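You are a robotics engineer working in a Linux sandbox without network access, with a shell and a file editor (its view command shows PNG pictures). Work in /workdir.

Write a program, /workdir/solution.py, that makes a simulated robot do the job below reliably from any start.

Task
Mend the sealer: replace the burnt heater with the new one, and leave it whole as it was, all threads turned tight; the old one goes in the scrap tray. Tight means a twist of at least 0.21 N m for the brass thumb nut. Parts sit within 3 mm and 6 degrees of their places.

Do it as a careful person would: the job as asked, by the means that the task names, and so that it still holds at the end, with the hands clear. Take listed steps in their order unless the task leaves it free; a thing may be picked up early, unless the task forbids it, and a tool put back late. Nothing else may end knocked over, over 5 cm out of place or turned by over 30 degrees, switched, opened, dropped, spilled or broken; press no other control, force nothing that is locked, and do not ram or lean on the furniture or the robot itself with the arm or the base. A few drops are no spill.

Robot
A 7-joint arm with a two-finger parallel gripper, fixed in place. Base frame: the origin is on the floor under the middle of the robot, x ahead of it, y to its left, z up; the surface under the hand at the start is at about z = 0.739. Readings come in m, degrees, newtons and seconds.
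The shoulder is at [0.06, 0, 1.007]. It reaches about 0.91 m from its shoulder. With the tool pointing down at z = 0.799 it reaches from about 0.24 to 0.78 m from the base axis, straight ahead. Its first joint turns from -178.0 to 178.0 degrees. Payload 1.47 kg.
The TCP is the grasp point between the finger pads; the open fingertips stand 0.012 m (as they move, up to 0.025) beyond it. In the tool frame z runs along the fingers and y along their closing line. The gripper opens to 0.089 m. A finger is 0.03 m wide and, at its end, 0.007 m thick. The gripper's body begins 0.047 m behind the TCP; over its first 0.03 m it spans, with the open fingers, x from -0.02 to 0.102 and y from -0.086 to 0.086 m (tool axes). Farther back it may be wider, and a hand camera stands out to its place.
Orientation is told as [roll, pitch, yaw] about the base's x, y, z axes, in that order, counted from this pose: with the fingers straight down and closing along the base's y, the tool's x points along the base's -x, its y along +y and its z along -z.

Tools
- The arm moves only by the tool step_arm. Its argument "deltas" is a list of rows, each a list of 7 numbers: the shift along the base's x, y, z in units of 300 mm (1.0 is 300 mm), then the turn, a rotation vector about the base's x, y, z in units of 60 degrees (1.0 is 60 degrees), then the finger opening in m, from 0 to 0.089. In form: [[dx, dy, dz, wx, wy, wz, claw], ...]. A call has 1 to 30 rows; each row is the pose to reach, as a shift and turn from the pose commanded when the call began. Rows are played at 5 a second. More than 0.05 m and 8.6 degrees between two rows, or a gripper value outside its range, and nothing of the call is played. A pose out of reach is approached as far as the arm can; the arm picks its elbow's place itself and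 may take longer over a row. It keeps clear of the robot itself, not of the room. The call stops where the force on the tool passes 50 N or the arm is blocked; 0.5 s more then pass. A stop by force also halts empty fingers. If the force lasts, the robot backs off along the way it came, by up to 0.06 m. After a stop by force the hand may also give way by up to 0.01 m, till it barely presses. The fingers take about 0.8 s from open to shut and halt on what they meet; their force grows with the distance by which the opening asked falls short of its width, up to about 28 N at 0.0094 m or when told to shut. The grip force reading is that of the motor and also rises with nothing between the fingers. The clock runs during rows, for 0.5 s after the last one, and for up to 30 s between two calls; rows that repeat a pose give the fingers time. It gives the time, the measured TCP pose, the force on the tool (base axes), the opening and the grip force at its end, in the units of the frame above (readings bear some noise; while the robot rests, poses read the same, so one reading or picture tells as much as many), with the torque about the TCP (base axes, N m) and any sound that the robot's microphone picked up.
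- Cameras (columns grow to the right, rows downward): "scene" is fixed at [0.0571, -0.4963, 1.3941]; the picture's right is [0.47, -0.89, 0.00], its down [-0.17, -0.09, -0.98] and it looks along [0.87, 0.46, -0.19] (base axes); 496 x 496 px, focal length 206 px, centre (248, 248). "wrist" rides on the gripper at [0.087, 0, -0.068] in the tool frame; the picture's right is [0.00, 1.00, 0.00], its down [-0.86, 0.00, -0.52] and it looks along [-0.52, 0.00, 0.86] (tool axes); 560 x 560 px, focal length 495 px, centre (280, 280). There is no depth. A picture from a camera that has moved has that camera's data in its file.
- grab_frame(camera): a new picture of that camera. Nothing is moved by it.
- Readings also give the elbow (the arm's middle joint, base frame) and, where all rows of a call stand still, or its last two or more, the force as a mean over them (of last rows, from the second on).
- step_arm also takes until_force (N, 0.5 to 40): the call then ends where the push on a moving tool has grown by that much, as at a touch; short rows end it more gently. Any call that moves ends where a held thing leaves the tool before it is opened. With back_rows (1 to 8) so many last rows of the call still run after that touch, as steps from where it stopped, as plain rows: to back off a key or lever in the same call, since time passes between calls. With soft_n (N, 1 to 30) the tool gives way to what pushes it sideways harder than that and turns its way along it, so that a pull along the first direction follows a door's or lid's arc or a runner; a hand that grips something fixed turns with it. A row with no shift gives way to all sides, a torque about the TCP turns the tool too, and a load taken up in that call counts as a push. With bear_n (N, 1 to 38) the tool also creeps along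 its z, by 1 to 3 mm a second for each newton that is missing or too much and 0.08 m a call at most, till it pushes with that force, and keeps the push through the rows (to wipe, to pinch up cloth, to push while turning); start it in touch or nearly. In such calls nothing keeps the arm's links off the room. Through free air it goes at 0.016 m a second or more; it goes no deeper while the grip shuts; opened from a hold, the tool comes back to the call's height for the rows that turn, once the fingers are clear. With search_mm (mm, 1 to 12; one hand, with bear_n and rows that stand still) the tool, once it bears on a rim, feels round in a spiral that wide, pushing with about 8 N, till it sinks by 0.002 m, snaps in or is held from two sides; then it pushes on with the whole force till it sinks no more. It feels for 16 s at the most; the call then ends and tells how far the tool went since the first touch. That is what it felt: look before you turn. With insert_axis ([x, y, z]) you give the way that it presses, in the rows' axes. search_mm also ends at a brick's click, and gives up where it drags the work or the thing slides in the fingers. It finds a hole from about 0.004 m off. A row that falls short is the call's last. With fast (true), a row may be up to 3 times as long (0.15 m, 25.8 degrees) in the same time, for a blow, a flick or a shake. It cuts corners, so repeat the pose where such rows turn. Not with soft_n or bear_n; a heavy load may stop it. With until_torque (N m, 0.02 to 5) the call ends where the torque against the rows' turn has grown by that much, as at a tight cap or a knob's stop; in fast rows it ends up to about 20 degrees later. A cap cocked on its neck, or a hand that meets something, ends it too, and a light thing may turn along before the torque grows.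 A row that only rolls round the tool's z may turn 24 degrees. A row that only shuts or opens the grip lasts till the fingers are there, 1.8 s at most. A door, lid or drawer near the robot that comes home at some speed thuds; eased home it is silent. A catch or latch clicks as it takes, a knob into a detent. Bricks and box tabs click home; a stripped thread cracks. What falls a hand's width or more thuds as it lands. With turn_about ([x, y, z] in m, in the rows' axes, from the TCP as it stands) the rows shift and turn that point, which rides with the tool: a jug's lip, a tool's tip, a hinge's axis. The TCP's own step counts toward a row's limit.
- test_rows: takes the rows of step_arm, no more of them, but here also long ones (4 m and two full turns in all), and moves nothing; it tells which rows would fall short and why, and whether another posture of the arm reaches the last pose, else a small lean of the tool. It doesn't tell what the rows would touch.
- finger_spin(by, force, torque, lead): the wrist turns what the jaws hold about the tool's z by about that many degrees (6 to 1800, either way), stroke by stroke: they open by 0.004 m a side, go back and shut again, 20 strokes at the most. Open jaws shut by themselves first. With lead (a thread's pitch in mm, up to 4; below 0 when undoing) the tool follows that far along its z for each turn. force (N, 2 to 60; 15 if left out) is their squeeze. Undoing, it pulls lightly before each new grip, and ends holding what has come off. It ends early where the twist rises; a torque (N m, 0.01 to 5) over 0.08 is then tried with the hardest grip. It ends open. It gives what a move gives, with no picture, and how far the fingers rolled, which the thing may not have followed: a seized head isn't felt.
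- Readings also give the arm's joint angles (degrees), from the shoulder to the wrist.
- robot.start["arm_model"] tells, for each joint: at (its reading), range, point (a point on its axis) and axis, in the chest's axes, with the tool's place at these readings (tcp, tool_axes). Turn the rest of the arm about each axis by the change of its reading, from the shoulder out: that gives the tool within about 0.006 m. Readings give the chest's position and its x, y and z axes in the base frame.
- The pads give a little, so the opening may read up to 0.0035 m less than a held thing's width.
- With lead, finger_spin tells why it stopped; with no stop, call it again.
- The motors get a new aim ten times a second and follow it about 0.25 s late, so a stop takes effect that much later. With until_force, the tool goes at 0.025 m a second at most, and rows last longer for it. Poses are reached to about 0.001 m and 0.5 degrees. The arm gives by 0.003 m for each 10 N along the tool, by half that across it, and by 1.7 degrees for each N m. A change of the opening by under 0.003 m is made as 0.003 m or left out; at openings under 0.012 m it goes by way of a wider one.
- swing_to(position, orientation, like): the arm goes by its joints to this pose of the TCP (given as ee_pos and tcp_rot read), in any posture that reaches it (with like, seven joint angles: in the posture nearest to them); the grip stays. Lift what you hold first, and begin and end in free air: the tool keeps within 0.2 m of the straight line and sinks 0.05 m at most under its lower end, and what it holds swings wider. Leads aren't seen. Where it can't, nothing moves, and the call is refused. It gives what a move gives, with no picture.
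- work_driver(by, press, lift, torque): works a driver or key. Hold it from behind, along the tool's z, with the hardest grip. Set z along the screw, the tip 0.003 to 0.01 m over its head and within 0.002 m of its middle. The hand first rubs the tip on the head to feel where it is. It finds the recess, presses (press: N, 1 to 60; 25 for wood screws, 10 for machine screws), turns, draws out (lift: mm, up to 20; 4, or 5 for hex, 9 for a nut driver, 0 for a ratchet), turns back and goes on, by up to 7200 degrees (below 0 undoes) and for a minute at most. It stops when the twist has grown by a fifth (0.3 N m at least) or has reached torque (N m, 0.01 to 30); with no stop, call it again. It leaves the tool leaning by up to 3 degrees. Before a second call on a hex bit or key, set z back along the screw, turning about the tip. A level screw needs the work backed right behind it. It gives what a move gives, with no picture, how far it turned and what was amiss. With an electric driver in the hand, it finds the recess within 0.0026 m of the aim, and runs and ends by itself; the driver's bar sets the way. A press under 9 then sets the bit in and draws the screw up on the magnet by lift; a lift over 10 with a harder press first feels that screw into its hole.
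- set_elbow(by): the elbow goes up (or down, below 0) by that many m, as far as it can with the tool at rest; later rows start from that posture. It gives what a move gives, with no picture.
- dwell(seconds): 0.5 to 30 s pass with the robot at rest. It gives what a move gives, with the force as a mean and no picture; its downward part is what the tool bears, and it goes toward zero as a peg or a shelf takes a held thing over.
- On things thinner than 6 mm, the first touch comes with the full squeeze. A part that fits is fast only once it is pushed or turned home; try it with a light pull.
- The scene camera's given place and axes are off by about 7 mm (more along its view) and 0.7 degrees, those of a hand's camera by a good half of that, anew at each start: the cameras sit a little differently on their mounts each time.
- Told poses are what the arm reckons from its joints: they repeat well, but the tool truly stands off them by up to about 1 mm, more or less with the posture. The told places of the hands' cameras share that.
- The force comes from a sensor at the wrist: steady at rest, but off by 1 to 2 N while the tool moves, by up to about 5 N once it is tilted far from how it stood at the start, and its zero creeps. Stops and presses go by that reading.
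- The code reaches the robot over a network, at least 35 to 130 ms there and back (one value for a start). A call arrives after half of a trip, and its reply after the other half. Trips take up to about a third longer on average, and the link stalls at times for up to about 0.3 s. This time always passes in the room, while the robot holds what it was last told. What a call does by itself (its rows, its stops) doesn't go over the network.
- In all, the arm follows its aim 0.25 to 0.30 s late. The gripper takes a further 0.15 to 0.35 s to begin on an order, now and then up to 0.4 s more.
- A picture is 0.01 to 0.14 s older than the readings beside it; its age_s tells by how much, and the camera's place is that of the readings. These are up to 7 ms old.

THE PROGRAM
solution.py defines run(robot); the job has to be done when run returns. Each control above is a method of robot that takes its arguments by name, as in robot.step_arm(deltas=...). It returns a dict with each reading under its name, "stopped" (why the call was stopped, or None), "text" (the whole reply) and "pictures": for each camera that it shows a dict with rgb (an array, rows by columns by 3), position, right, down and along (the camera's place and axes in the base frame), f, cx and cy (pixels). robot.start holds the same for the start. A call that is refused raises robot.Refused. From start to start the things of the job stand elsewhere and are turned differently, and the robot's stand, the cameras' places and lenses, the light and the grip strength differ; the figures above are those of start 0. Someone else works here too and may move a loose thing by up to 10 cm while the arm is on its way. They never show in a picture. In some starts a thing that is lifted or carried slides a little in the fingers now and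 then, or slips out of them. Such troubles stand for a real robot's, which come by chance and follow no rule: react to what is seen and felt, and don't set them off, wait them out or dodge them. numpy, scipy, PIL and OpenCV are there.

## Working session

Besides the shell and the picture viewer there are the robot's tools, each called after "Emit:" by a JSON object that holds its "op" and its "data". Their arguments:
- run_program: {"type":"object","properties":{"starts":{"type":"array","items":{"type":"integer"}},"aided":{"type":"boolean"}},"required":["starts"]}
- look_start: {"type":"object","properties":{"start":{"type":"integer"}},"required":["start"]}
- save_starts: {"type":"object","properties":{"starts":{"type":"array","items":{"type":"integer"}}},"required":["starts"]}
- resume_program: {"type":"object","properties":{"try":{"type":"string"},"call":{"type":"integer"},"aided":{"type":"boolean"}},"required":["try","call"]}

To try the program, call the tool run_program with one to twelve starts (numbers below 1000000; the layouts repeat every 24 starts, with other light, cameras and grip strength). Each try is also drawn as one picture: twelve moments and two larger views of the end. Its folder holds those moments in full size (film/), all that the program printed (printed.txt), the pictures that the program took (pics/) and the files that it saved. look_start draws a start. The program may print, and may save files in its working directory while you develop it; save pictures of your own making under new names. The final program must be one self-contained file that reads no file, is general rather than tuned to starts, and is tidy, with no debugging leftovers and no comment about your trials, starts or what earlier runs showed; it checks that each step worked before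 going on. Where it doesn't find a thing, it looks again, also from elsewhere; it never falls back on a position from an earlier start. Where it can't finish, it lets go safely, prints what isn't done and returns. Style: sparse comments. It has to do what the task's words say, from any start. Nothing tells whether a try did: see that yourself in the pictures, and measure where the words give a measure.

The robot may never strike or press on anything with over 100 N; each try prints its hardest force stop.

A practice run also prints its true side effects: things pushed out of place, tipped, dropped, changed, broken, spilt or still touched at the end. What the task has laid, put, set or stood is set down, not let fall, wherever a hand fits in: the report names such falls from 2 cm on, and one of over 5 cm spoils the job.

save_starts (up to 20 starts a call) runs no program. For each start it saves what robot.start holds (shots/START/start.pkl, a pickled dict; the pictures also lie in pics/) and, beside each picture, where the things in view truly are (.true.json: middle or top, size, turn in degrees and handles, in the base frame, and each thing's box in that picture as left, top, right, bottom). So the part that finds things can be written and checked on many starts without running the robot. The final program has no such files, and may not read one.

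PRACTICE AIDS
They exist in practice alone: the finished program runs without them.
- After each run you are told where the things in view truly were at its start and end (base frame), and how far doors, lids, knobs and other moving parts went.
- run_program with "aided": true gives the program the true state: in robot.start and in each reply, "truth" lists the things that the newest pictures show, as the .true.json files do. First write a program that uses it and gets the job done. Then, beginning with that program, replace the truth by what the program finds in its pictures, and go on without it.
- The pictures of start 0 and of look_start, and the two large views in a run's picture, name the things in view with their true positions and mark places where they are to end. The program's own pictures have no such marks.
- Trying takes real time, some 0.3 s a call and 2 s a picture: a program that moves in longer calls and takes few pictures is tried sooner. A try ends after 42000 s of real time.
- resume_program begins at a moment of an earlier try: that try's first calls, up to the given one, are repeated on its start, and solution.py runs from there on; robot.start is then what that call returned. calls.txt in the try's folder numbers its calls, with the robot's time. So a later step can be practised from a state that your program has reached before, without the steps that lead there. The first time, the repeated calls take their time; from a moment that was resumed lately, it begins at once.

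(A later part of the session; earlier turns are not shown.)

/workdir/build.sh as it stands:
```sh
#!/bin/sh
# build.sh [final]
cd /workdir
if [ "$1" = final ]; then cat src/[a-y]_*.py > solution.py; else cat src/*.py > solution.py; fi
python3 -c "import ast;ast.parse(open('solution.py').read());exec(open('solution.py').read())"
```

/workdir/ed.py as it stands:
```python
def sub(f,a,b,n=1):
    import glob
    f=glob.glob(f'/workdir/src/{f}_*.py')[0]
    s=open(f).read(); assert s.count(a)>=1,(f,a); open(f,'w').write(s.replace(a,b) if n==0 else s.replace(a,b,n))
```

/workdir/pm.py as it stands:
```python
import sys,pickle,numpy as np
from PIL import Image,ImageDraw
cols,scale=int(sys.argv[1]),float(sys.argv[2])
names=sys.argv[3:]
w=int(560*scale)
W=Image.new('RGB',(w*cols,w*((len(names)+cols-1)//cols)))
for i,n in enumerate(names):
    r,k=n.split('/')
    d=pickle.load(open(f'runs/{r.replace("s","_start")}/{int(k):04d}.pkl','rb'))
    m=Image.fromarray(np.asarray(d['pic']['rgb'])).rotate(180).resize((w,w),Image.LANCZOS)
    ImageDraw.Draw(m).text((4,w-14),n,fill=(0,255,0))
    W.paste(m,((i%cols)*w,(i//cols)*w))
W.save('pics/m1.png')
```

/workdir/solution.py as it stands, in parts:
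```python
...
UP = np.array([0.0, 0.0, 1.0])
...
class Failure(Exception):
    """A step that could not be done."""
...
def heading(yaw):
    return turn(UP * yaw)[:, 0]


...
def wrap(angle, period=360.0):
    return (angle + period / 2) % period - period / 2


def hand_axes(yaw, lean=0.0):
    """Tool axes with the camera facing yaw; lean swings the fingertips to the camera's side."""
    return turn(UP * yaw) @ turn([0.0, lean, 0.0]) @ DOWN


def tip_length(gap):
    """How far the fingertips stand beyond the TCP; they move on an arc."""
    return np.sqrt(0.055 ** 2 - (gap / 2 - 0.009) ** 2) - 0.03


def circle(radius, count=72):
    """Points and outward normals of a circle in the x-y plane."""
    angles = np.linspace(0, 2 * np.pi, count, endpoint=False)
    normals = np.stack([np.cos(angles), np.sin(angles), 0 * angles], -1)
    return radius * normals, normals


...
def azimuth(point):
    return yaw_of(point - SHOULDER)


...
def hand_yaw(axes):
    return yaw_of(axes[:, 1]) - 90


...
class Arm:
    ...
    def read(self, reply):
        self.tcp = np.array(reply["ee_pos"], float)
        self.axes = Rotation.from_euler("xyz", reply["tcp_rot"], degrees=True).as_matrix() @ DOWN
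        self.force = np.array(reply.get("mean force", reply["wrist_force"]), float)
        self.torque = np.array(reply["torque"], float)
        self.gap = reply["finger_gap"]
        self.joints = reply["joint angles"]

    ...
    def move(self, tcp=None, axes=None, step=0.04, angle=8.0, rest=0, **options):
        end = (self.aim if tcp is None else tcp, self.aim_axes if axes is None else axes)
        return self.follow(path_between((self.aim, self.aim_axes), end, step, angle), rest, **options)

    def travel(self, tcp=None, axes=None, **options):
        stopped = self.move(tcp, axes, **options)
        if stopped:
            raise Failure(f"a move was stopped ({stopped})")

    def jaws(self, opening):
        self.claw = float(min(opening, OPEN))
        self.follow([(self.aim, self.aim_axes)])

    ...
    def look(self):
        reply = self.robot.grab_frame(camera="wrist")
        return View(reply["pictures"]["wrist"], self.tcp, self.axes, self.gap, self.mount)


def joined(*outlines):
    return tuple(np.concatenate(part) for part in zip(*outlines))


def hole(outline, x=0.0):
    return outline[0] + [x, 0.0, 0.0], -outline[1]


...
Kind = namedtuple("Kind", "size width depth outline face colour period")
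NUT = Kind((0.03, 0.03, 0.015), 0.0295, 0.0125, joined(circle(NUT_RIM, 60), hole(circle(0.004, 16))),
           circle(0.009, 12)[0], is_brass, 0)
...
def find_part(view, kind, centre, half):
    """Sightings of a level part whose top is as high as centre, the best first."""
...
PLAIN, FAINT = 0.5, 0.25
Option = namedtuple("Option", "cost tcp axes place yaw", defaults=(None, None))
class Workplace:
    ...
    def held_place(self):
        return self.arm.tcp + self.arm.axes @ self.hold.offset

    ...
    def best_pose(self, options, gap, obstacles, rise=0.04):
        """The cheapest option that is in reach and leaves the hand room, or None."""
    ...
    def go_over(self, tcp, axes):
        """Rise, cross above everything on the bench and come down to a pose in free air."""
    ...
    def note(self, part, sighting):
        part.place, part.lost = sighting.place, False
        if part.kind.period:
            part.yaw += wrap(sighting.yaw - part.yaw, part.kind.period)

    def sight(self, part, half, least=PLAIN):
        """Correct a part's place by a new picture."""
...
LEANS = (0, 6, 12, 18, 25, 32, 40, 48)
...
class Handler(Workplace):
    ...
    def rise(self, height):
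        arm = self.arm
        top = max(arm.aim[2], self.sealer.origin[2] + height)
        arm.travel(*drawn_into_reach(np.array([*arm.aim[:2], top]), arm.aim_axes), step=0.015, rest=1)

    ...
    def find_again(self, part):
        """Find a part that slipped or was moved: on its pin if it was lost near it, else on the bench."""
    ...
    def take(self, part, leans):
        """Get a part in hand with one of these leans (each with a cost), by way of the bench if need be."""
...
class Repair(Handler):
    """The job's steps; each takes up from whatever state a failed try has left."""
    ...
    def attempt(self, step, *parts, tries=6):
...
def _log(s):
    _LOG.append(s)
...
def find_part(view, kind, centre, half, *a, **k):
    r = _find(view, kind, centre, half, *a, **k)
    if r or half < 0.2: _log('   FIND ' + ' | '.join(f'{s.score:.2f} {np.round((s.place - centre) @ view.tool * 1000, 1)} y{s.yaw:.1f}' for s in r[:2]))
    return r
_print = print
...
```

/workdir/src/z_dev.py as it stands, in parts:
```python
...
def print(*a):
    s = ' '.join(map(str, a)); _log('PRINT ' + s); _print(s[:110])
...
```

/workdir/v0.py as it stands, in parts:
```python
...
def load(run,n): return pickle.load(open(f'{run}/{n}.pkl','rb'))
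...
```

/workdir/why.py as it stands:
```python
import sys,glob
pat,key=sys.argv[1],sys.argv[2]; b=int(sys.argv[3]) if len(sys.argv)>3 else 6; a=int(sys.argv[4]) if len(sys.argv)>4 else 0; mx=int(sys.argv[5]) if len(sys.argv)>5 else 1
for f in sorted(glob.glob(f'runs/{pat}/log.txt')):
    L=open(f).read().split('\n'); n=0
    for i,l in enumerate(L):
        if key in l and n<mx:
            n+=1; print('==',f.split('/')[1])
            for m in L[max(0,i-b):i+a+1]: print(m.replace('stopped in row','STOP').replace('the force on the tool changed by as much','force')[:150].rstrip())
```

```bash
cd /workdir && cp -r src src_draft2 && cat > e1.py <<'EOF'
from ed import sub
sub('d','''COLLAR = Kind(''','''UPTURNED = NUT._replace(depth=0.0135, outline=joined(circle(0.0085, 40), hole(circle(0.004, 16))),
                        face=circle(0.0065, 12)[0])
COLLAR = Kind(''')
sub('d','''    return corner - axes @ [-0.015, 0.0, tip_length(kind.width)], axes
''','''    return corner - axes @ [-0.015, 0.0, tip_length(kind.width)], axes


def rim_pose(kind, middle, yaw, lean):
    """The hand's pose for gripping a round part that stands on its rim with its axis along yaw."""
    axes = hand_axes(yaw, lean)
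    return middle - axes[:, 2] * (tip_length(kind.width) - kind.size[2] / 3), axes
''')
sub('e','''            if reach < 0.005 or roll > 165:
                continue
''','''            wrist_too_low = axes[2, 2] > -0.6 and not 45 < roll < 115
            if reach < 0.005 or roll > 165 or wrist_too_low:
                continue
''')
sub('e','''        found = find_part(self.arm.look(), part.kind, part.place, half)
        if not found or found[0].score < least:
            part.lost = True
            part.false_leads.append(part.place)
            raise Failure(f"the {part.name} is not where it was")
        self.note(part, found[0])
''','''        view = self.arm.look()
        found = find_part(view, part.kind, part.place, half)
        if not found or found[0].score < least:
            part.lost = True
            part.false_leads.append(part.place)
            raise Failure(f"the {part.name} is not where it was")
        self.note(part, found[0])
        boss = find_part(view, UPTURNED, part.place, 0.008) if part.kind is NUT else []
        if boss and boss[0].score > 0.41:
            part.kind, part.place = UPTURNED, boss[0].place
''')
sub('f','''SEAT_LEANS = LEANS[:4]
''','''SEAT_LEANS = LEANS[:4]
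STEEP, TIPPING = 60, 30
''')
sub('f','''        if part.seat is not None and part.place is not None and np.linalg.norm((part.place - part.seat)[:2]) < 0.06:
''','''        if part.kind is UPTURNED:
            part.kind = NUT
        if part.place is not None and np.linalg.norm((part.place - part.seat)[:2]) < 0.06:
''')
sub('f','''    def lay_aside(self):
        part, obstacles, options = self.held, self.obstacles(), []
        tree = cKDTree(obstacles[:, :2])
''','''    def free_places(self, part, obstacles):
        """Places on the bench with room for this part, each with a cost."""
        tree = cKDTree(obstacles[:, :2])
''')
sub('f','''            cost += 60 * max(0, 0.055 - room) + 20 * max(0, 0.11 - edge)
''','''            yield place, cost + 60 * max(0, 0.055 - room) + 20 * max(0, 0.11 - edge)

    def lay_aside(self):
        part, obstacles, options = self.held, self.obstacles(), []
        for place, cost in self.free_places(part, obstacles):
''')
sub('f','''    def plan_grasp(self, part, leans):
''','''    def release_on_bench(self, part, slack):
        arm = self.arm
        if not arm.move(arm.aim - UP * 0.025, step=0.001, until_force=3):
            raise Failure(f"the {part.name} was not set down")
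        self.hold, part.lost = None, True
        arm.jaws(part.kind.width + slack)

    def can_tip(self, kind, middle, yaw, obstacles):
        return all(self.best_pose([Option(0.0, *rim_pose(kind, middle, yaw, lean))], kind.width + 0.02, obstacles)
                   for lean in (-TIPPING, TIPPING))

    def tip_over(self, part, middle, yaw):
        """Lay down a part that stands on its rim between the fingers."""
        arm = self.arm
        arm.jaws(0.0)
        for lean in (TIPPING, -TIPPING):
            arm.travel(*rim_pose(part.kind, middle + UP * 0.007, yaw, lean), rest=1)
        self.release_on_bench(part, 0.02)
        arm.travel(arm.aim + UP * 0.04, step=0.02)

    def turn_over(self):
        """Right the held nut: stand it on its rim, grip it anew and tip it onto its boss."""
        arm, nut, obstacles, options = self.arm, self.held, self.obstacles(), []
        disc = self.hold.offset - 0.01 * self.hold.axes[:, 2]
        for place, cost in self.free_places(nut, obstacles):
            for yaw in azimuth(place) + np.array([-110, -80, 80, 110]):
                axes = hand_axes(yaw, STEEP - 90)
                if self.can_tip(NUT, place, yaw, obstacles):
                    twist = abs(wrap(yaw - hand_yaw(arm.axes)))
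                    options.append(Option(cost + twist / 100, place - axes @ disc, axes, place, yaw))
        best = self.best_pose(options, NUT.width + 0.02, obstacles)
        if not best:
            raise Failure(f"there is no room to turn the {nut.name} over")
        self.go_over(best.tcp + UP * 0.04, best.axes)
        arm.travel(best.tcp + UP * 0.008, step=0.012, rest=1)
        self.release_on_bench(nut, 0.007)
        nut.place = best.place
        arm.travel(arm.aim + UP * 0.002)
        arm.travel(*rim_pose(NUT, best.place, best.yaw, TIPPING), angle=6, rest=2)
        self.tip_over(nut, best.place, best.yaw)
        self.find_again(nut)

    def plan_grasp(self, part, leans):
        leans = {STEEP: 0.0} if part.kind is UPTURNED else leans
''')
sub('f','''for yaw in yaws for lean in LEANS]''','''
                   for yaw in yaws for lean in {*LEANS, *leans}]''')
sub('f','''yaw, lean)) 
''','''yaw, lean))
''')
sub('f','''            place, yaw = part.place, part.yaw
            self.sight(part, 0.04)
            if np.linalg.norm(part.place - place) < 0.004 and abs(part.yaw - yaw) < 5:
''','''            kind, place, yaw = part.kind, part.place, part.yaw
            self.sight(part, 0.04, FAINT if kind is UPTURNED else PLAIN)
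            if part.kind is kind and np.linalg.norm(part.place - place) < 0.004 and abs(part.yaw - yaw) < 5:
''')
sub('f','''        for _ in range(3):
            if self.held is not part:''','''        for _ in range(5):
            if self.held is not part:''')
sub('f','''            if any(abs(self.hold.lean - lean) < 2.5 for lean in leans):
                return
            self.lay_aside()
''','''            if part.kind is not UPTURNED and any(abs(self.hold.lean - lean) < 2.5 for lean in leans):
                return
            if self.hold.lean > STEEP - 2.5:
                self.turn_over()
            else:
                self.lay_aside()
''')
EOF
python3 e1.py && mkdir -p harness && cat > harness/drop.py <<'EOF'

# ---- harness: let a part fall, then get it back ----
def _truth(job, part, tag):
    r = job.arm.robot.last; S = job.sealer; M = np.array([heading(S.yaw + 90), heading(S.yaw), UP])
    r = job.arm.robot._r.grab_frame(camera='scene')
    name = {'collar': 'bronze wheel collar', 'new heater': 'heater'}.get(part.name, 'brass thumb nut')
    ts = [t for t in r.get('truth') or [] if t['name'] == name and t['centre'][2] < S.origin[2] + 0.1]
    _log(f'TRUTH {tag} ' + str([(np.round(M @ (t['centre'] - S.origin) * 1000).tolist(), t['tilt']) for t in ts]))
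    return ts
def _run(robot):
    job = Repair(robot); arm = job.arm
    job.attempt(job.prepare, tries=3)
    nut = job.nuts[0]
    job.attempt(job.remove, nut)
    rng = np.random.default_rng(int(abs(job.sealer.origin[0]) * 1e6))
    def get(part):
        if job.hold: job.lay_aside()
        if part.lost: job.find_again(part)
        job.take(part, {0: 0.0})
    job.attempt(get, nut)
    out = []
    for i in range(5):
        job.lay_aside(); job.attempt(get, nut)
        job.rise(0.09)
        arm.travel(arm.aim, hand_axes(hand_yaw(arm.aim_axes), rng.uniform(30, 70)), rest=1)
        job.rise(rng.uniform(0.1, 0.16))
        nut.place, nut.lost, job.hold = job.held_place(), True, None
        arm.jaws(0.06); robot.dwell(seconds=3)
        ts = _truth(job, nut, 'fell')
        out.append([t['tilt'] for t in ts])
        try:
            job.attempt(get, nut, tries=2)
        except Failure as e:
            out.append(str(e)); break
        out.append([t['tilt'] for t in _truth(job, nut, 'held')])
    _print(out)
EOF
./build.sh && cat harness/drop.py >> solution.py && python3 -c "exec(open('solution.py').read())"
```

```text
(no output)
```

Emit:
{"op": "run_program", "data": {"starts": [12,15,17,18], "aided": true}}

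```text
start 12: the program ran to its end; ended at 527 s after 299 calls; force stops 0; side effects: none; picture: runs/012_start12/film.png
truly, at the start (base frame, m): insulating washer middle [0.672, -0.204, 0.789], turned -95.0 degrees; insulating washer middle [0.667, -0.273, 0.789], turned -95.0 degrees; heater middle [0.54, -0.283, 0.755], turned 129.0 degrees; heater middle [0.667, -0.273, 0.805], turned -95.0 degrees; knurled fin wheel middle [0.672, -0.204, 0.83], turned -95.0 degrees; knurled fin wheel middle [0.667, -0.273, 0.83], turned -95.0 degrees; bronze wheel collar middle [0.672, -0.204, 0.849], turned -95.0 degrees; bronze wheel collar middle [0.667, -0.273, 0.849], turned -95.0 degrees; bearing bridge middle [0.669, -0.239, 0.861], turned -95.0 degrees; brass thumb nut middle [0.678, -0.139, 0.874], turned -95.0 degrees; brass thumb nut middle [0.661, -0.338, 0.874], turned -95.0 degrees; burnt heater middle [0.672, -0.204, 0.805], turned -95.0 degrees; scrap tray top [0.888, 0.104, 0.748], turned -95.0 degrees
truly, at the end (base frame, m): 
483, in travel
    raise Failure(f"a move was stopped ({stopped})")
<run_path>.Failure: a move was stopped (st

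start 15: the program ran to its end; ended at 293 s after 176 calls; force stops 0; side effects: none; picture: runs/012_start15/film.png
truly, at the start (base frame, m): insulating washer middle [0.524, 0.448, 0.784], turned -33.0 degrees; insulating washer middle [0.582, 0.411, 0.784], turned -33.0 degrees; heater middle [0.434, 0.369, 0.75], turned -116.0 degrees; heater middle [0.582, 0.411, 0.8], turned -33.0 degrees; knurled fin wheel middle [0.524, 0.448, 0.825], turned -33.0 degrees; knurled fin wheel middle [0.582, 0.411, 0.825], turned -33.0 degrees; bronze wheel collar middle [0.524, 0.448, 0.844], turned -33.0 degrees; bronze wheel collar middle [0.582, 0.411, 0.844], turned -33.0 degrees; bearing bridge middle [0.553, 0.43, 0.856], turned -33.0 degrees; brass thumb nut middle [0.468, 0.483, 0.869], turned -33.0 degrees; brass thumb nut middle [0.637, 0.376, 0.869], turned -33.0 degrees; burnt heater middle [0.523, 0.448, 0.8], turned -33.0 degrees; scrap tray top [0.355, 0.613, 0.743], turned -125.0 degrees
truly, at the end (base frame, m): heater middle [0.437, 0.368, 0.75], turned -116.0 degrees; knurled fin wheel middle [0.524, 0.448, 0.825], turned -33.0 degrees; knurled fin wheel middle [0.582, 0.411, 0.825], turned -33.0 degrees; bearing bridge middle [0.553, 0.43, 0.856], turned -33.0 degrees; brass thumb nut middle [0.392, 0.383, 0.754], turned -176.0 degrees; brass thumb nut middle [0.637, 0.376, 0.869], turned -33.0 degrees; scrap tray top [0.355, 0.613, 0.743], turned -125.0 degrees
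Trying again: the hand cannot get at the left thumb nut
[[90], 'the hand cannot get at the left thumb nut']

start 17: the program ran to its end; ended at 547 s after 333 calls; force stops 0; side effects: none; picture: runs/012_start17/film.png
truly, at the start (base frame, m): insulating washer middle [0.623, -0.283, 0.794], turned -93.0 degrees; insulating washer middle [0.619, -0.351, 0.794], turned -93.0 degrees; heater middle [0.448, -0.215, 0.76], turned 103.0 degrees; heater middle [0.619, -0.351, 0.81], turned -93.0 degrees; knurled fin wheel middle [0.623, -0.283, 0.835], turned -93.0 degrees; knurled fin wheel middle [0.619, -0.351, 0.835], turned -93.0 degrees; bronze wheel collar middle [0.623, -0.283, 0.854], turned -93.0 degrees; bronze wheel collar middle [0.619, -0.351, 0.854], turned -93.0 degrees; bearing bridge middle [0.621, -0.317, 0.866], turned -93.0 degrees; brass thumb nut middle [0.626, -0.217, 0.879], turned -93.0 degrees; brass thumb nut middle [0.615, -0.417, 0.879], turned -93.0 degrees; burnt heater middle [0.623, -0.282, 0.81], turned -93.0 degrees; scrap tray top [0.83, 0.032, 0.753], turned -93.0 degrees
truly, at the end (base frame, m): heater middle [0.448, -0.215, 0.76], turned 103.0 degrees; knurled fin wheel middle [0.623, -0.283, 0.835], turned -93.0 degrees; knurled fin wheel middle [0.619, -0.351, 0.835], turned -93.0 degrees; bearing bridge middle [0.621, -0.317, 0.866], turned -93.0 degrees; brass thumb nut middle [0.522, -0.308, 0.764], turned 175.0 degrees; brass thumb nut middle [0.615, -0.417, 0.879], turned -93.0 degrees; scrap tray top [0.83, 0.032, 0.753], turned -93.0 degrees
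Trying again: the hand cannot get at the left thumb nut
[[], [0], [], [0], [], [0], [90], 'the hand cannot get at the left thumb nut']

start 18: the program ran to its end; ended at 611 s after 359 calls; force stops 0; side effects: fin nut0 is still touched; picture: runs/012_start18/film.png
truly, at the start (base frame, m): insulating washer middle [0.703, 0.126, 0.776], turned -54.0 degrees; heater middle [0.548, 0.123, 0.742], turned -74.0 degrees; knurled fin wheel middle [0.662, 0.182, 0.816], turned -54.0 degrees; knurled fin wheel middle [0.703, 0.126, 0.816], turned -54.0 degrees; bearing bridge middle [0.682, 0.154, 0.848], turned -54.0 degrees; brass thumb nut middle [0.624, 0.236, 0.86], turned -54.0 degrees; brass thumb nut middle [0.741, 0.073, 0.86], turned -54.0 degrees; scrap tray top [0.628, 0.558, 0.735], turned -54.0 degrees
truly, at the end (base frame, m): heater middle [0.548, 0.123, 0.742], turned -74.0 degrees; knurled fin wheel middle [0.662, 0.182, 0.816], turned -54.0 degrees; knurled fin wheel middle [0.703, 0.126, 0.816], turned -54.0 degrees; bearing bridge middle [0.682, 0.154, 0.848], turned -54.0 degrees; brass thumb nut middle [0.492, 0.294, 0.79], turned -80.0 degrees; brass thumb nut middle [0.741, 0.073, 0.86], turned -54.0 degrees; scrap tray top [0.628, 0.558, 0.735], turned -54.0 degrees; scrap tray middle [0.628, 0.558, 0.746], turned -54.0 degrees; leaflet middle [0.904, 0.332, 0.863], turned -70.0 degrees
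Trying again: a move was stopped (the arm fell short)
[[0], [0], [180], [0], [180], [0], [], [0], [180], 'a move was stopped (the arm fell short)']
```

```bash
cd /workdir; grep -h TRUTH runs/012_*/log.txt; python3 why.py '012_start18' 'TRUTH held' 42 0 2 | tail -44; python3 why.py '012_start18' 'PRINT' 5 8 1;  tail -22 runs/012_start12/log.txt | cut -c1-190
```

```text
TRUTH fell [([129.0, -104.0, 8.0], 180)]
TRUTH held [([128.0, -180.0, 38.0], 0)]
TRUTH fell [([60.0, -101.0, 8.0], 180)]
TRUTH held [([152.0, -173.0, 37.0], 0)]
TRUTH fell [([127.0, -98.0, 8.0], 180)]
TRUTH held [([131.0, -173.0, 38.0], 0)]
TRUTH fell [([110.0, -126.0, 15.0], 90)]
TRUTH fell []
TRUTH held [([-8.0, -144.0, 38.0], 0)]
TRUTH fell []
TRUTH held [([-10.0, -143.0, 38.0], 0)]
TRUTH fell []
TRUTH held [([-9.0, -142.0, 38.0], 0)]
TRUTH fell [([3.0, -100.0, 15.0], 90)]
TRUTH fell [([236.0, -69.0, 7.0], 0)]
TRUTH held [([235.0, -69.0, 38.0], 0)]
TRUTH fell [([90.0, -97.0, 7.0], 180)]
TRUTH held [([250.0, -120.0, 38.0], 0)]
TRUTH fell [([97.0, -106.0, 7.0], 180)]
TRUTH held [([251.0, -121.0, 37.0], 0)]
TRUTH fell []
TRUTH held [([310.0, 3.0, 37.0], 0)]
TRUTH fell [([228.0, -102.0, 7.0], 180)]
== 012_start18
182 t309 get.take.lay_aside.set_down.go_over p201.0,-99.8,66.2 r0.4,0.1,125.2 F-0.3,-0.3,-0.3 T0.07,-0.02,0.01 g30.0 q-39,121,70
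183 LOOK get.take.lay_aside.set_down.has_slid left thumb nut true-held nut [-0.2 -0.7 -0.3] yaw 34.0 tilt 180
   FIND 0.58 [-0.4 -0.1 -0. ] y0.0
184 t311 get.take.lay_aside.set_down p200.8,-99.6,31.6 r0.3,0.1,125.1 F-0.2,-0.1,-0.1 T0.04,0.00,0.01 g30.0 q-35,121,67
185 t313 get.take.lay_aside.set_down p200.9,-99.9,26.5 r0.3,0.1,125.2 F-0.1,-0.6,0.7 T0.05,0.00,0.01 g30.0 q-35,121,66  STOP 9: force as
186 t315 get.take.lay_aside.set_down.let_go.jaws p200.9,-99.8,26.5 r0.3,0.1,125.1 F-0.3,-0.2,0.4 T0.06,0.01,0.01 g45.2 q-35,121,66
187 t316 get.take.lay_aside.set_down.travel p201.1,-99.5,76.1 r0.3,0.1,125.2 F-0.4,-0.2,0.4 T0.07,0.01,0.00 g45.2 q-39,121,71
188 t319 get.take.pick_up.go_over p215.4,-99.8,86.9 r-0.1,60.1,125.5 F0.3,0.2,0.3 T0.00,0.05,-0.02 g88.4 q-59,112,117
189 LOOK get.take.pick_up.sight left thumb nut
   FIND 0.74 [-0.1  0.2 -0.1] y0.0
190 t321 get.take.pick_up.reach_down.travel p215.1,-100.1,51.9 r0.1,60.2,126.1 F0.1,0.3,0.6 T0.04,0.07,-0.03 g45.6 q-56,111,119
191 t323 get.take.pick_up.reach_down p215.3,-100.0,26.9 r0.1,60.2,126.1 F0.2,0.5,0.6 T0.03,0.09,-0.04 g45.6 q-54,110,120
192 t325 get.take.pick_up.close_on.jaws p215.1,-100.1,27.0 r0.1,60.2,126.0 F0.5,0.5,0.6 T0.01,0.08,-0.04 g30.0 q-54,110,120
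193 LOOK get.take.pick_up.sight left thumb nut
   FIND 0.58 [-0.1 -0.1 -0.2] y0.0
194 t326 get.take.pick_up.travel p214.8,-101.0,56.4 r0.2,60.2,126.1 F0.3,0.4,-0.1 T0.01,0.07,-0.04 g30.0 q-56,111,119
195 t332 get.take.turn_over.go_over p238.5,-123.0,69.2 r0.0,-29.7,118.8 F-0.1,-0.6,-0.4 T0.03,-0.08,-0.04 g30.0 q-29,124,47
196 t333 get.take.turn_over.travel p238.2,-122.5,37.5 r0.0,-29.7,118.8 F0.2,-0.7,-0.6 T0.03,-0.10,-0.05 g30.0 q-27,123,43
197 t336 get.take.turn_over.release_on_bench p238.3,-122.3,30.4 r0.0,-29.7,118.8 F-0.1,-0.9,0.3 T0.05,-0.05,-0.03 g30.0 q-28,123,42  STOP 11: force as
198 t337 get.take.turn_over.release_on_bench.jaws p238.2,-122.3,30.4 r0.0,-29.7,118.8 F0.1,-0.4,-0.1 T0.03,-0.06,-0.03 g36.0 q-28,123,42
199 t338 get.take.turn_over.travel p237.9,-122.6,32.4 r0.0,-29.7,118.8 F-0.1,-0.6,0.1 T0.04,-0.08,-0.06 g36.0 q-28,123,42
200 t341 get.take.turn_over.travel p269.4,-118.5,32.3 r-0.5,29.6,118.3 F-0.1,0.1,0.4 T0.03,0.03,0.00 g36.0 q-54,118,106
201 t342 get.take.turn_over.tip_over.jaws p270.3,-119.2,32.3 r-0.5,29.6,118.2 F0.2,0.3,0.8 T0.02,0.03,0.00 g28.8 q-54,118,106
202 t343 get.take.turn_over.tip_over.travel p269.8,-119.0,38.7 r-0.5,29.5,118.2 F0.0,0.3,-0.1 T0.02,0.05,-0.02 g28.8 q-54,118,106
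203 t346 get.take.turn_over.tip_over.travel p250.0,-121.7,39.3 r-0.3,-30.3,118.4 F-0.2,-0.5,-0.6 T0.05,-0.04,-0.04 g28.8 q-26,124,44
204 t348 get.take.turn_over.tip_over.release_on_bench p250.1,-121.4,30.8 r-0.3,-30.2,118.5 F0.1,-0.4,0.3 T0.03,-0.06,-0.03 g28.8 q-26,124,43  STOP 10:
205 t350 get.take.turn_over.tip_over.release_on_bench.jaws p250.1,-121.4,30.8 r-0.3,-30.2,118.5 F-0.1,-0.6,0.0 T0.05,-0.05,-0.04 g49.2 q-26,124,43
206 t351 get.take.turn_over.tip_over.travel p250.5,-121.9,71.1 r-0.4,-30.2,118.5 F-0.0,-0.5,0.2 T0.02,-0.06,-0.04 g49.2 q-28,124,48
207 t356 get.take.turn_over.find_again.locate.look_at.go_over p262.3,-77.7,218.4 r0.1,10.0,-141.8 F0.1,-0.2,0.6 T0.00,-0.02,0.00 g88.8 q-19,119,-1
208 LOOK get.take.turn_over.find_again.locate.look_at left thumb nut
   FIND 0.89 [-5.9 11.5 -1. ] y0.0
209 t361 get.take.pick_up.go_over p251.2,-119.6,87.2 r0.0,0.0,125.2 F-0.1,-0.1,0.4 T0.01,-0.01,0.00 g88.8 q-25,126,85
210 LOOK get.take.pick_up.sight left thumb nut
   FIND 0.82 [-0.   0.1  0. ] y0.0
   FIND 0.31 [-0.1  0.1  0. ] y0.0
211 t363 get.take.pick_up.reach_down.travel p251.6,-120.2,51.9 r0.0,0.1,125.2 F-0.0,-0.5,0.4 T0.04,-0.06,0.00 g45.2 q-23,127,82
212 t365 get.take.pick_up.reach_down p251.5,-119.8,27.3 r-0.1,0.1,125.2 F-0.1,-0.2,0.2 T0.03,-0.01,0.00 g45.2 q-22,127,81
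213 t366 get.take.pick_up.close_on.jaws p251.6,-120.0,27.0 r0.0,0.1,125.2 F0.0,0.0,0.6 T0.00,0.00,0.00 g29.6 q-22,127,81
214 LOOK get.take.pick_up.sight left thumb nut
   FIND 0.71 [0.  0.3 0. ] y0.0
   FIND 0.32 [ 0.  -0.1  0. ] y0.0
215 t368 get.take.pick_up.travel p251.0,-120.1,58.0 r-0.1,0.1,125.3 F0.1,-0.2,-0.1 T0.00,-0.02,0.00 g29.6 q-23,127,83
TRUTH held [([250.0, -120.0, 38.0], 0)]
== 012_start18
   FIND 0.58 [ 0.1 -0.4  0.1] y0.0
344 t605 get.take.pick_up.travel p240.1,-103.4,57.2 r0.0,47.0,125.7 F-0.0,0.7,-0.1 T0.01,0.10,-0.07 g29.6 q-91,109,150
345 t606 get.take.lay_aside.set_down.go_over p235.6,-74.1,80.6 r0.2,43.3,125.6 F0.4,0.9,0.0 T-0.03,0.11,-0.08 g29.6 q-88,104,145
346 t607 back_off p235.1,-74.2,80.5 r0.2,43.3,125.6 F0.2,0.6,-0.2 T-0.02,0.08,-0.06 g29.6 q-88,104,145
347 t608 back_off p235.1,-74.2,80.5 r0.2,43.3,125.6 F0.3,0.6,-0.2 T-0.03,0.07,-0.06 g29.6 q-88,104,145
PRINT Trying again: a move was stopped (the arm fell short)
348 t609 get.lay_aside.set_down.go_over p234.1,-73.8,80.1 r0.2,43.3,125.6 F0.2,0.6,-0.3 T-0.03,0.07,-0.06 g29.6 q-88,104,145
349 t610 back_off p234.2,-73.9,80.1 r0.2,43.3,125.6 F0.2,0.6,-0.2 T-0.02,0.07,-0.06 g29.6 q-88,104,145
350 t611 back_off p234.2,-73.9,80.1 r0.2,43.3,125.6 F0.3,0.7,-0.1 T-0.03,0.08,-0.06 g29.6 q-88,104,145

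289 t523 get.take.pick_up.close_on.jaws p199.7,-100.0,27.2 r0.0,0.2,85.1 F0.1,0.1,-0.1 T0.00,0.02,0.01 g30.1 q112,110,53  
290 LOOK get.take.pick_up.sight left thumb nut
   FIND 0.65 [-0.4 -0.  -0. ] y0.0
   FIND 0.31 [-0.1 -0.  -0. ] y0.0
291 t524 get.take.pick_up.travel p199.7,-100.6,57.4 r0.0,0.2,85.1 F0.2,0.3,-0.6 T-0.02,0.03,0.00 g30.1 q108,110,54  
292 t526 _run.rise.travel p199.3,-99.8,90.3 r0.3,-0.1,85.1 F0.3,0.3,-0.6 T-0.04,0.04,0.00 g30.1 q105,109,56  
293 t527 _run.travel p201.1,-100.1,89.9 r-0.1,28.1,85.0 F1.0,-0.4,-1.0 T-0.13,-0.03,0.00 g0.0 q100,108,71  stopped in row 4: the held thing left the tool; the commanded 
Traceback (most recent call last):
  File "solution.py", line 1397, in run
    _run(_Spy(robot))
    ~~~~^^^^^^^^^^^^^
  File "solution.py", line 1426, in _run
    arm.travel(arm.aim, hand_axes(hand_yaw(arm.aim_axes), rng.uniform(30, 70)), rest=1)
    ~~~~~~~~~~^^^^^^^^^^^^^^^^^^^^^^^^^^^^^^^^^^^^^^^^^^^^^^^^^^^^^^^^^^^^^^^^^^^^^^^^^
  File "solution.py", line 483, in travel
    raise Failure(f"a move was stopped ({stopped})")
<run_path>.Failure: a move was stopped (stopped in row 4: the held thing left the tool; the commanded pose is now the measured one)

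PRINT 483, in travel
    raise Failure(f"a move was stopped ({stopped})")
<run_path>.Failure: a move was stopped (stopped in row 4: the held thing left the tool; the commanded pose is now the measured one)
```

```bash
cd /workdir && python3 - <<'EOF'
import glob,re,numpy as np,pickle
for f in sorted(glob.glob('runs/01[12]_*/log.txt')):
    q=np.array([[int(x) for x in m] for m in re.findall(r' q(-?\d+),(-?\d+),(-?\d+)',open(f).read())])
    print(f.split('/')[1],q.min(0),q.max(0),np.percentile(q[:,0],[10,50,90]))
d=pickle.load(open('shots/0/start.pkl','rb'))
print(d['arm_model'])
print([k for k in d])
EOF
python3 why.py '012_start18' 'PRINT' 22 0 1 | head -18; sed -n '338,346p' runs/012_start18/calls.txt | cut -c1-400
```

```text
011_start1 [ -25   46 -117] [ 32 150 126] [-13.    4.   23.4]
011_start10 [ -23   35 -111] [ 34 128 133] [-10.   7.  25.]
011_start11 [ -12   63 -104] [ 42 143 127] [-5. 11. 34.]
011_start14 [ -19   44 -117] [ 30 143 107] [-14.    1.   22.6]
011_start16 [ -21   44 -110] [ 34 146 136] [-10.   6.  28.]
011_start2 [ -78   43 -118] [ 33 138 109] [-50. -15.  26.]
011_start3 [ -34   52 -110] [ 38 140 130] [-25.   0.  27.]
011_start4 [ -61   49 -116] [ 38 153 110] [-38.  -9.  14.]
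011_start6 [ -28   50 -115] [ 31 145 109] [-20.1  -2.   21.1]
011_start7 [ -62   42 -118] [ 30 141 107] [-45. -20.   5.]
011_start8 [ -25   48 -113] [ 32 147 134] [-13.   5.  26.]
011_start9 [ -31   38 -114] [ 29 143 118] [-27.  -3.  23.]
012_start12 [ -10   46 -157] [141 147 131] [ -8.   31.  129.8]
012_start15 [ -12   48 -108] [ 43 136 134] [-5.  8. 34.]
012_start17 [-141   46 -120] [ 29 127 158] [-114.   -10.    20.5]
012_start18 [-131   52 -113] [ 30 134 152] [-59. -22.  20.]
{'at': [33.07, -6.16, -4.18, 94.46, -0.48, 91.65, -151.08], 'range': [[-175.0, 175.0], [-116.0, 118.0], [-175.0, 175.0], [-3.0, 181.0], [-175.0, 175.0], [-95.0, 178.0], [-175.0, 175.0]], 'point': [[0.06, 0.0, 0.0], [0.06, 0.0, 0.0], [0.0337, -0.0172, 0.2913], [0.0794, 0.008, 0.2969], [0.3774, 0.1719, 0.3844], [0.3774, 0.1719, 0.3844], [0.444, 0.2086, 0.2875]], 'axis': [[0.0, 0.0, 1.0], [-0.5457, 0.838, 0.0], [-0.0899, -0.0586, 0.9942], [-0.4835, 0.8753, 0.0078], [0.875, 0.4832, 0.0293], [-0.4833, 0.8754, -0.0006], [0.0007, -0.0003, -1.0]], 'slides': [False, False, False, False, False, False, False], 'tcp': [0.4441, 0.2086, 0.1377], 'tool_axes': [[-1.0, 0.0003, -0.0007], [0.0003, 1.0, -0.0003], [0.0007, -0.0003, -1.0]]}
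['stopped', 'text', 'time_s', 'ee_pos', 'tcp_rot', 'wrist_force', 'torque', 'finger_gap', 'grip_force', 'joint angles', 'elbow', 'chest position', 'chest axes', 'pictures', 'arm_model']
== 012_start18
332 t582 _run.jaws p199.3,-100.5,157.2 r-0.1,62.6,125.7 F0.4,0.7,0.2 T-0.03,0.06,-0.08 g60.0 q-68,114,112 heard: thud
333 t586 _run p199.3,-100.5,157.2 r-0.1,62.6,125.7 F0.3,0.8,0.4 T0.00,0.08,-0.10 g60.0 q-68,114,112
TRUTH fell [([228.0, -102.0, 7.0], 180)]
334 t590 get.find_again.locate.look_at.go_over p186.1,-77.3,220.8 r0.0,15.0,-149.8 F0.1,0.2,0.3 T-0.03,0.02,-0.01 g88.8 q-131,123,1
335 LOOK get.find_again.locate.look_at left thumb nut
   FIND 0.87 [ -8.9 -37.5  -2.4] y0.0
336 t595 get.take.pick_up.go_over p228.3,-101.2,86.3 r0.0,0.3,125.6 F-0.1,0.2,0.5 T0.00,0.02,0.00 g88.8 q-123,120,114
337 LOOK get.take.pick_up.sight left thumb nut
   FIND 0.70 [1.9 1.6 0. ] y0.0
   FIND 0.57 [-2.6  0.1 -0. ] y0.0
338 t598 get.take.pick_up.go_over p239.8,-102.3,87.3 r-0.2,46.9,125.2 F0.0,0.6,0.7 T0.01,0.10,-0.06 g88.8 q-94,108,152
339 LOOK get.take.pick_up.sight left thumb nut
   FIND 0.59 [-0.1 -0.1 -0.1] y0.0
340 t600 get.take.pick_up.reach_down.travel p240.3,-103.0,52.6 r-0.1,47.0,125.7 F0.1,0.6,0.5 T0.00,0.09,-0.05 g44.8 q-93,109,151
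341 t602 get.take.pick_up.reach_down p239.7,-102.5,26.9 r-0.1,47.0,125.7 F0.3,0.7,0.5 T-0.04,0.08,-0.07 g44.8 q-94,108,151
342 t604 get.take.pick_up.close_on.jaws p240.2,-102.5,28.0 r0.0,47.0,125.7 F0.5,1.1,1.5 T-0.01,0.09,-0.06 g29.6 q-94,108,151
343 LOOK get.take.pick_up.sight left thumb nut
338 579.0 s step_arm
339 580.9 s step_arm
340 582.3 s step_arm
341 585.9 s dwell
342 586.0 s grab_frame
343 590.4 s step_arm
344 590.5 s grab_frame
345 595.1 s step_arm
346 595.2 s grab_frame
```

```bash
cd /workdir && python3 why.py '012_start1[57]' ', 90)' 0 40 1 | grep -E 'LOOK|FIND|==|PRINT'
```

```text
== 012_start15
145 LOOK get.find_again.locate.look_at left thumb nut
   FIND 0.36 [-9.4 62.1 -2.3] y0.0 | 0.28 [ 113.6 -138.5   30. ] y0.0
147 LOOK get.find_again.locate.look_at left thumb nut
   FIND 0.35 [145.9  70.7  85.4] y0.0 | 0.34 [-53.8  17.7 -31.4] y0.0
149 LOOK get.find_again.locate.look_at left thumb nut
   FIND 0.33 [43.7 23.  25.1] y0.0 | 0.29 [ -15.7 -127.8   -9.4] y0.0
153 LOOK get.find_again.locate.sweep left thumb nut
156 LOOK get.find_again.locate.sweep left thumb nut
159 LOOK get.find_again.locate.sweep left thumb nut
162 LOOK get.find_again.locate.sweep left thumb nut
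165 LOOK get.find_again.locate.sweep left thumb nut
168 LOOK get.find_again.locate.sweep left thumb nut
171 LOOK get.find_again.locate.sweep left thumb nut
   FIND 0.38 [-153.8  113.8 -104.4] y0.0 | 0.33 [ 44.8 -59.6  30.6] y0.0
   FIND 0.63 [14.4 73.9  9.6] y0.0 | 0.31 [ -84.2 -246.6  -56.3] y0.0
   FIND 0.61 [ -23.5 -279.5  -14.9] y0.0 | 0.48 [ 227.2 -266.4  154.8] y0.0
PRINT Trying again: the hand cannot get at the left thumb nut
== 012_start17
296 LOOK get.find_again.locate.look_at left thumb nut
   FIND
298 LOOK get.find_again.locate.look_at left thumb nut
   FIND 0.28 [-139.5   98.6  -80.4] y0.0 | 0.22 [194.3 149.3 112.4] y0.0
300 LOOK get.find_again.locate.look_at left thumb nut
   FIND 0.29 [158.3  28.4  91.7] y0.0
304 LOOK get.find_again.locate.sweep left thumb nut
307 LOOK get.find_again.locate.sweep left thumb nut
310 LOOK get.find_again.locate.sweep left thumb nut
313 LOOK get.find_again.locate.sweep left thumb nut
316 LOOK get.find_again.locate.sweep left thumb nut
319 LOOK get.find_again.locate.sweep left thumb nut
322 LOOK get.find_again.locate.sweep left thumb nut
   FIND 0.63 [ -21.8 -310.6  -14. ] y0.0 | 0.23 [-143.7 -235.   -95.8] y0.0
   FIND 0.67 [24.8 45.7 16.6] y0.0 | 0.32 [-100.7   -1.5  -67.9] y0.0
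   FIND 0.35 [  28.3 -211.4   18.3] y0.0 | 0.34 [  94.4 -223.4   62.7] y0.0
   FIND 0.32 [43.8 96.1 29.9] y0.0 | 0.32 [ 21.  193.   14.6] y0.0
PRINT Trying again: the hand cannot get at the left thumb nut
```

```bash
cd /workdir && python3 pm.py 4 0.7 012s15/145 012s15/147 012s15/149 012s15/156 012s17/296 012s17/298 012s17/300 012s17/310
```

```text
(no output)
```

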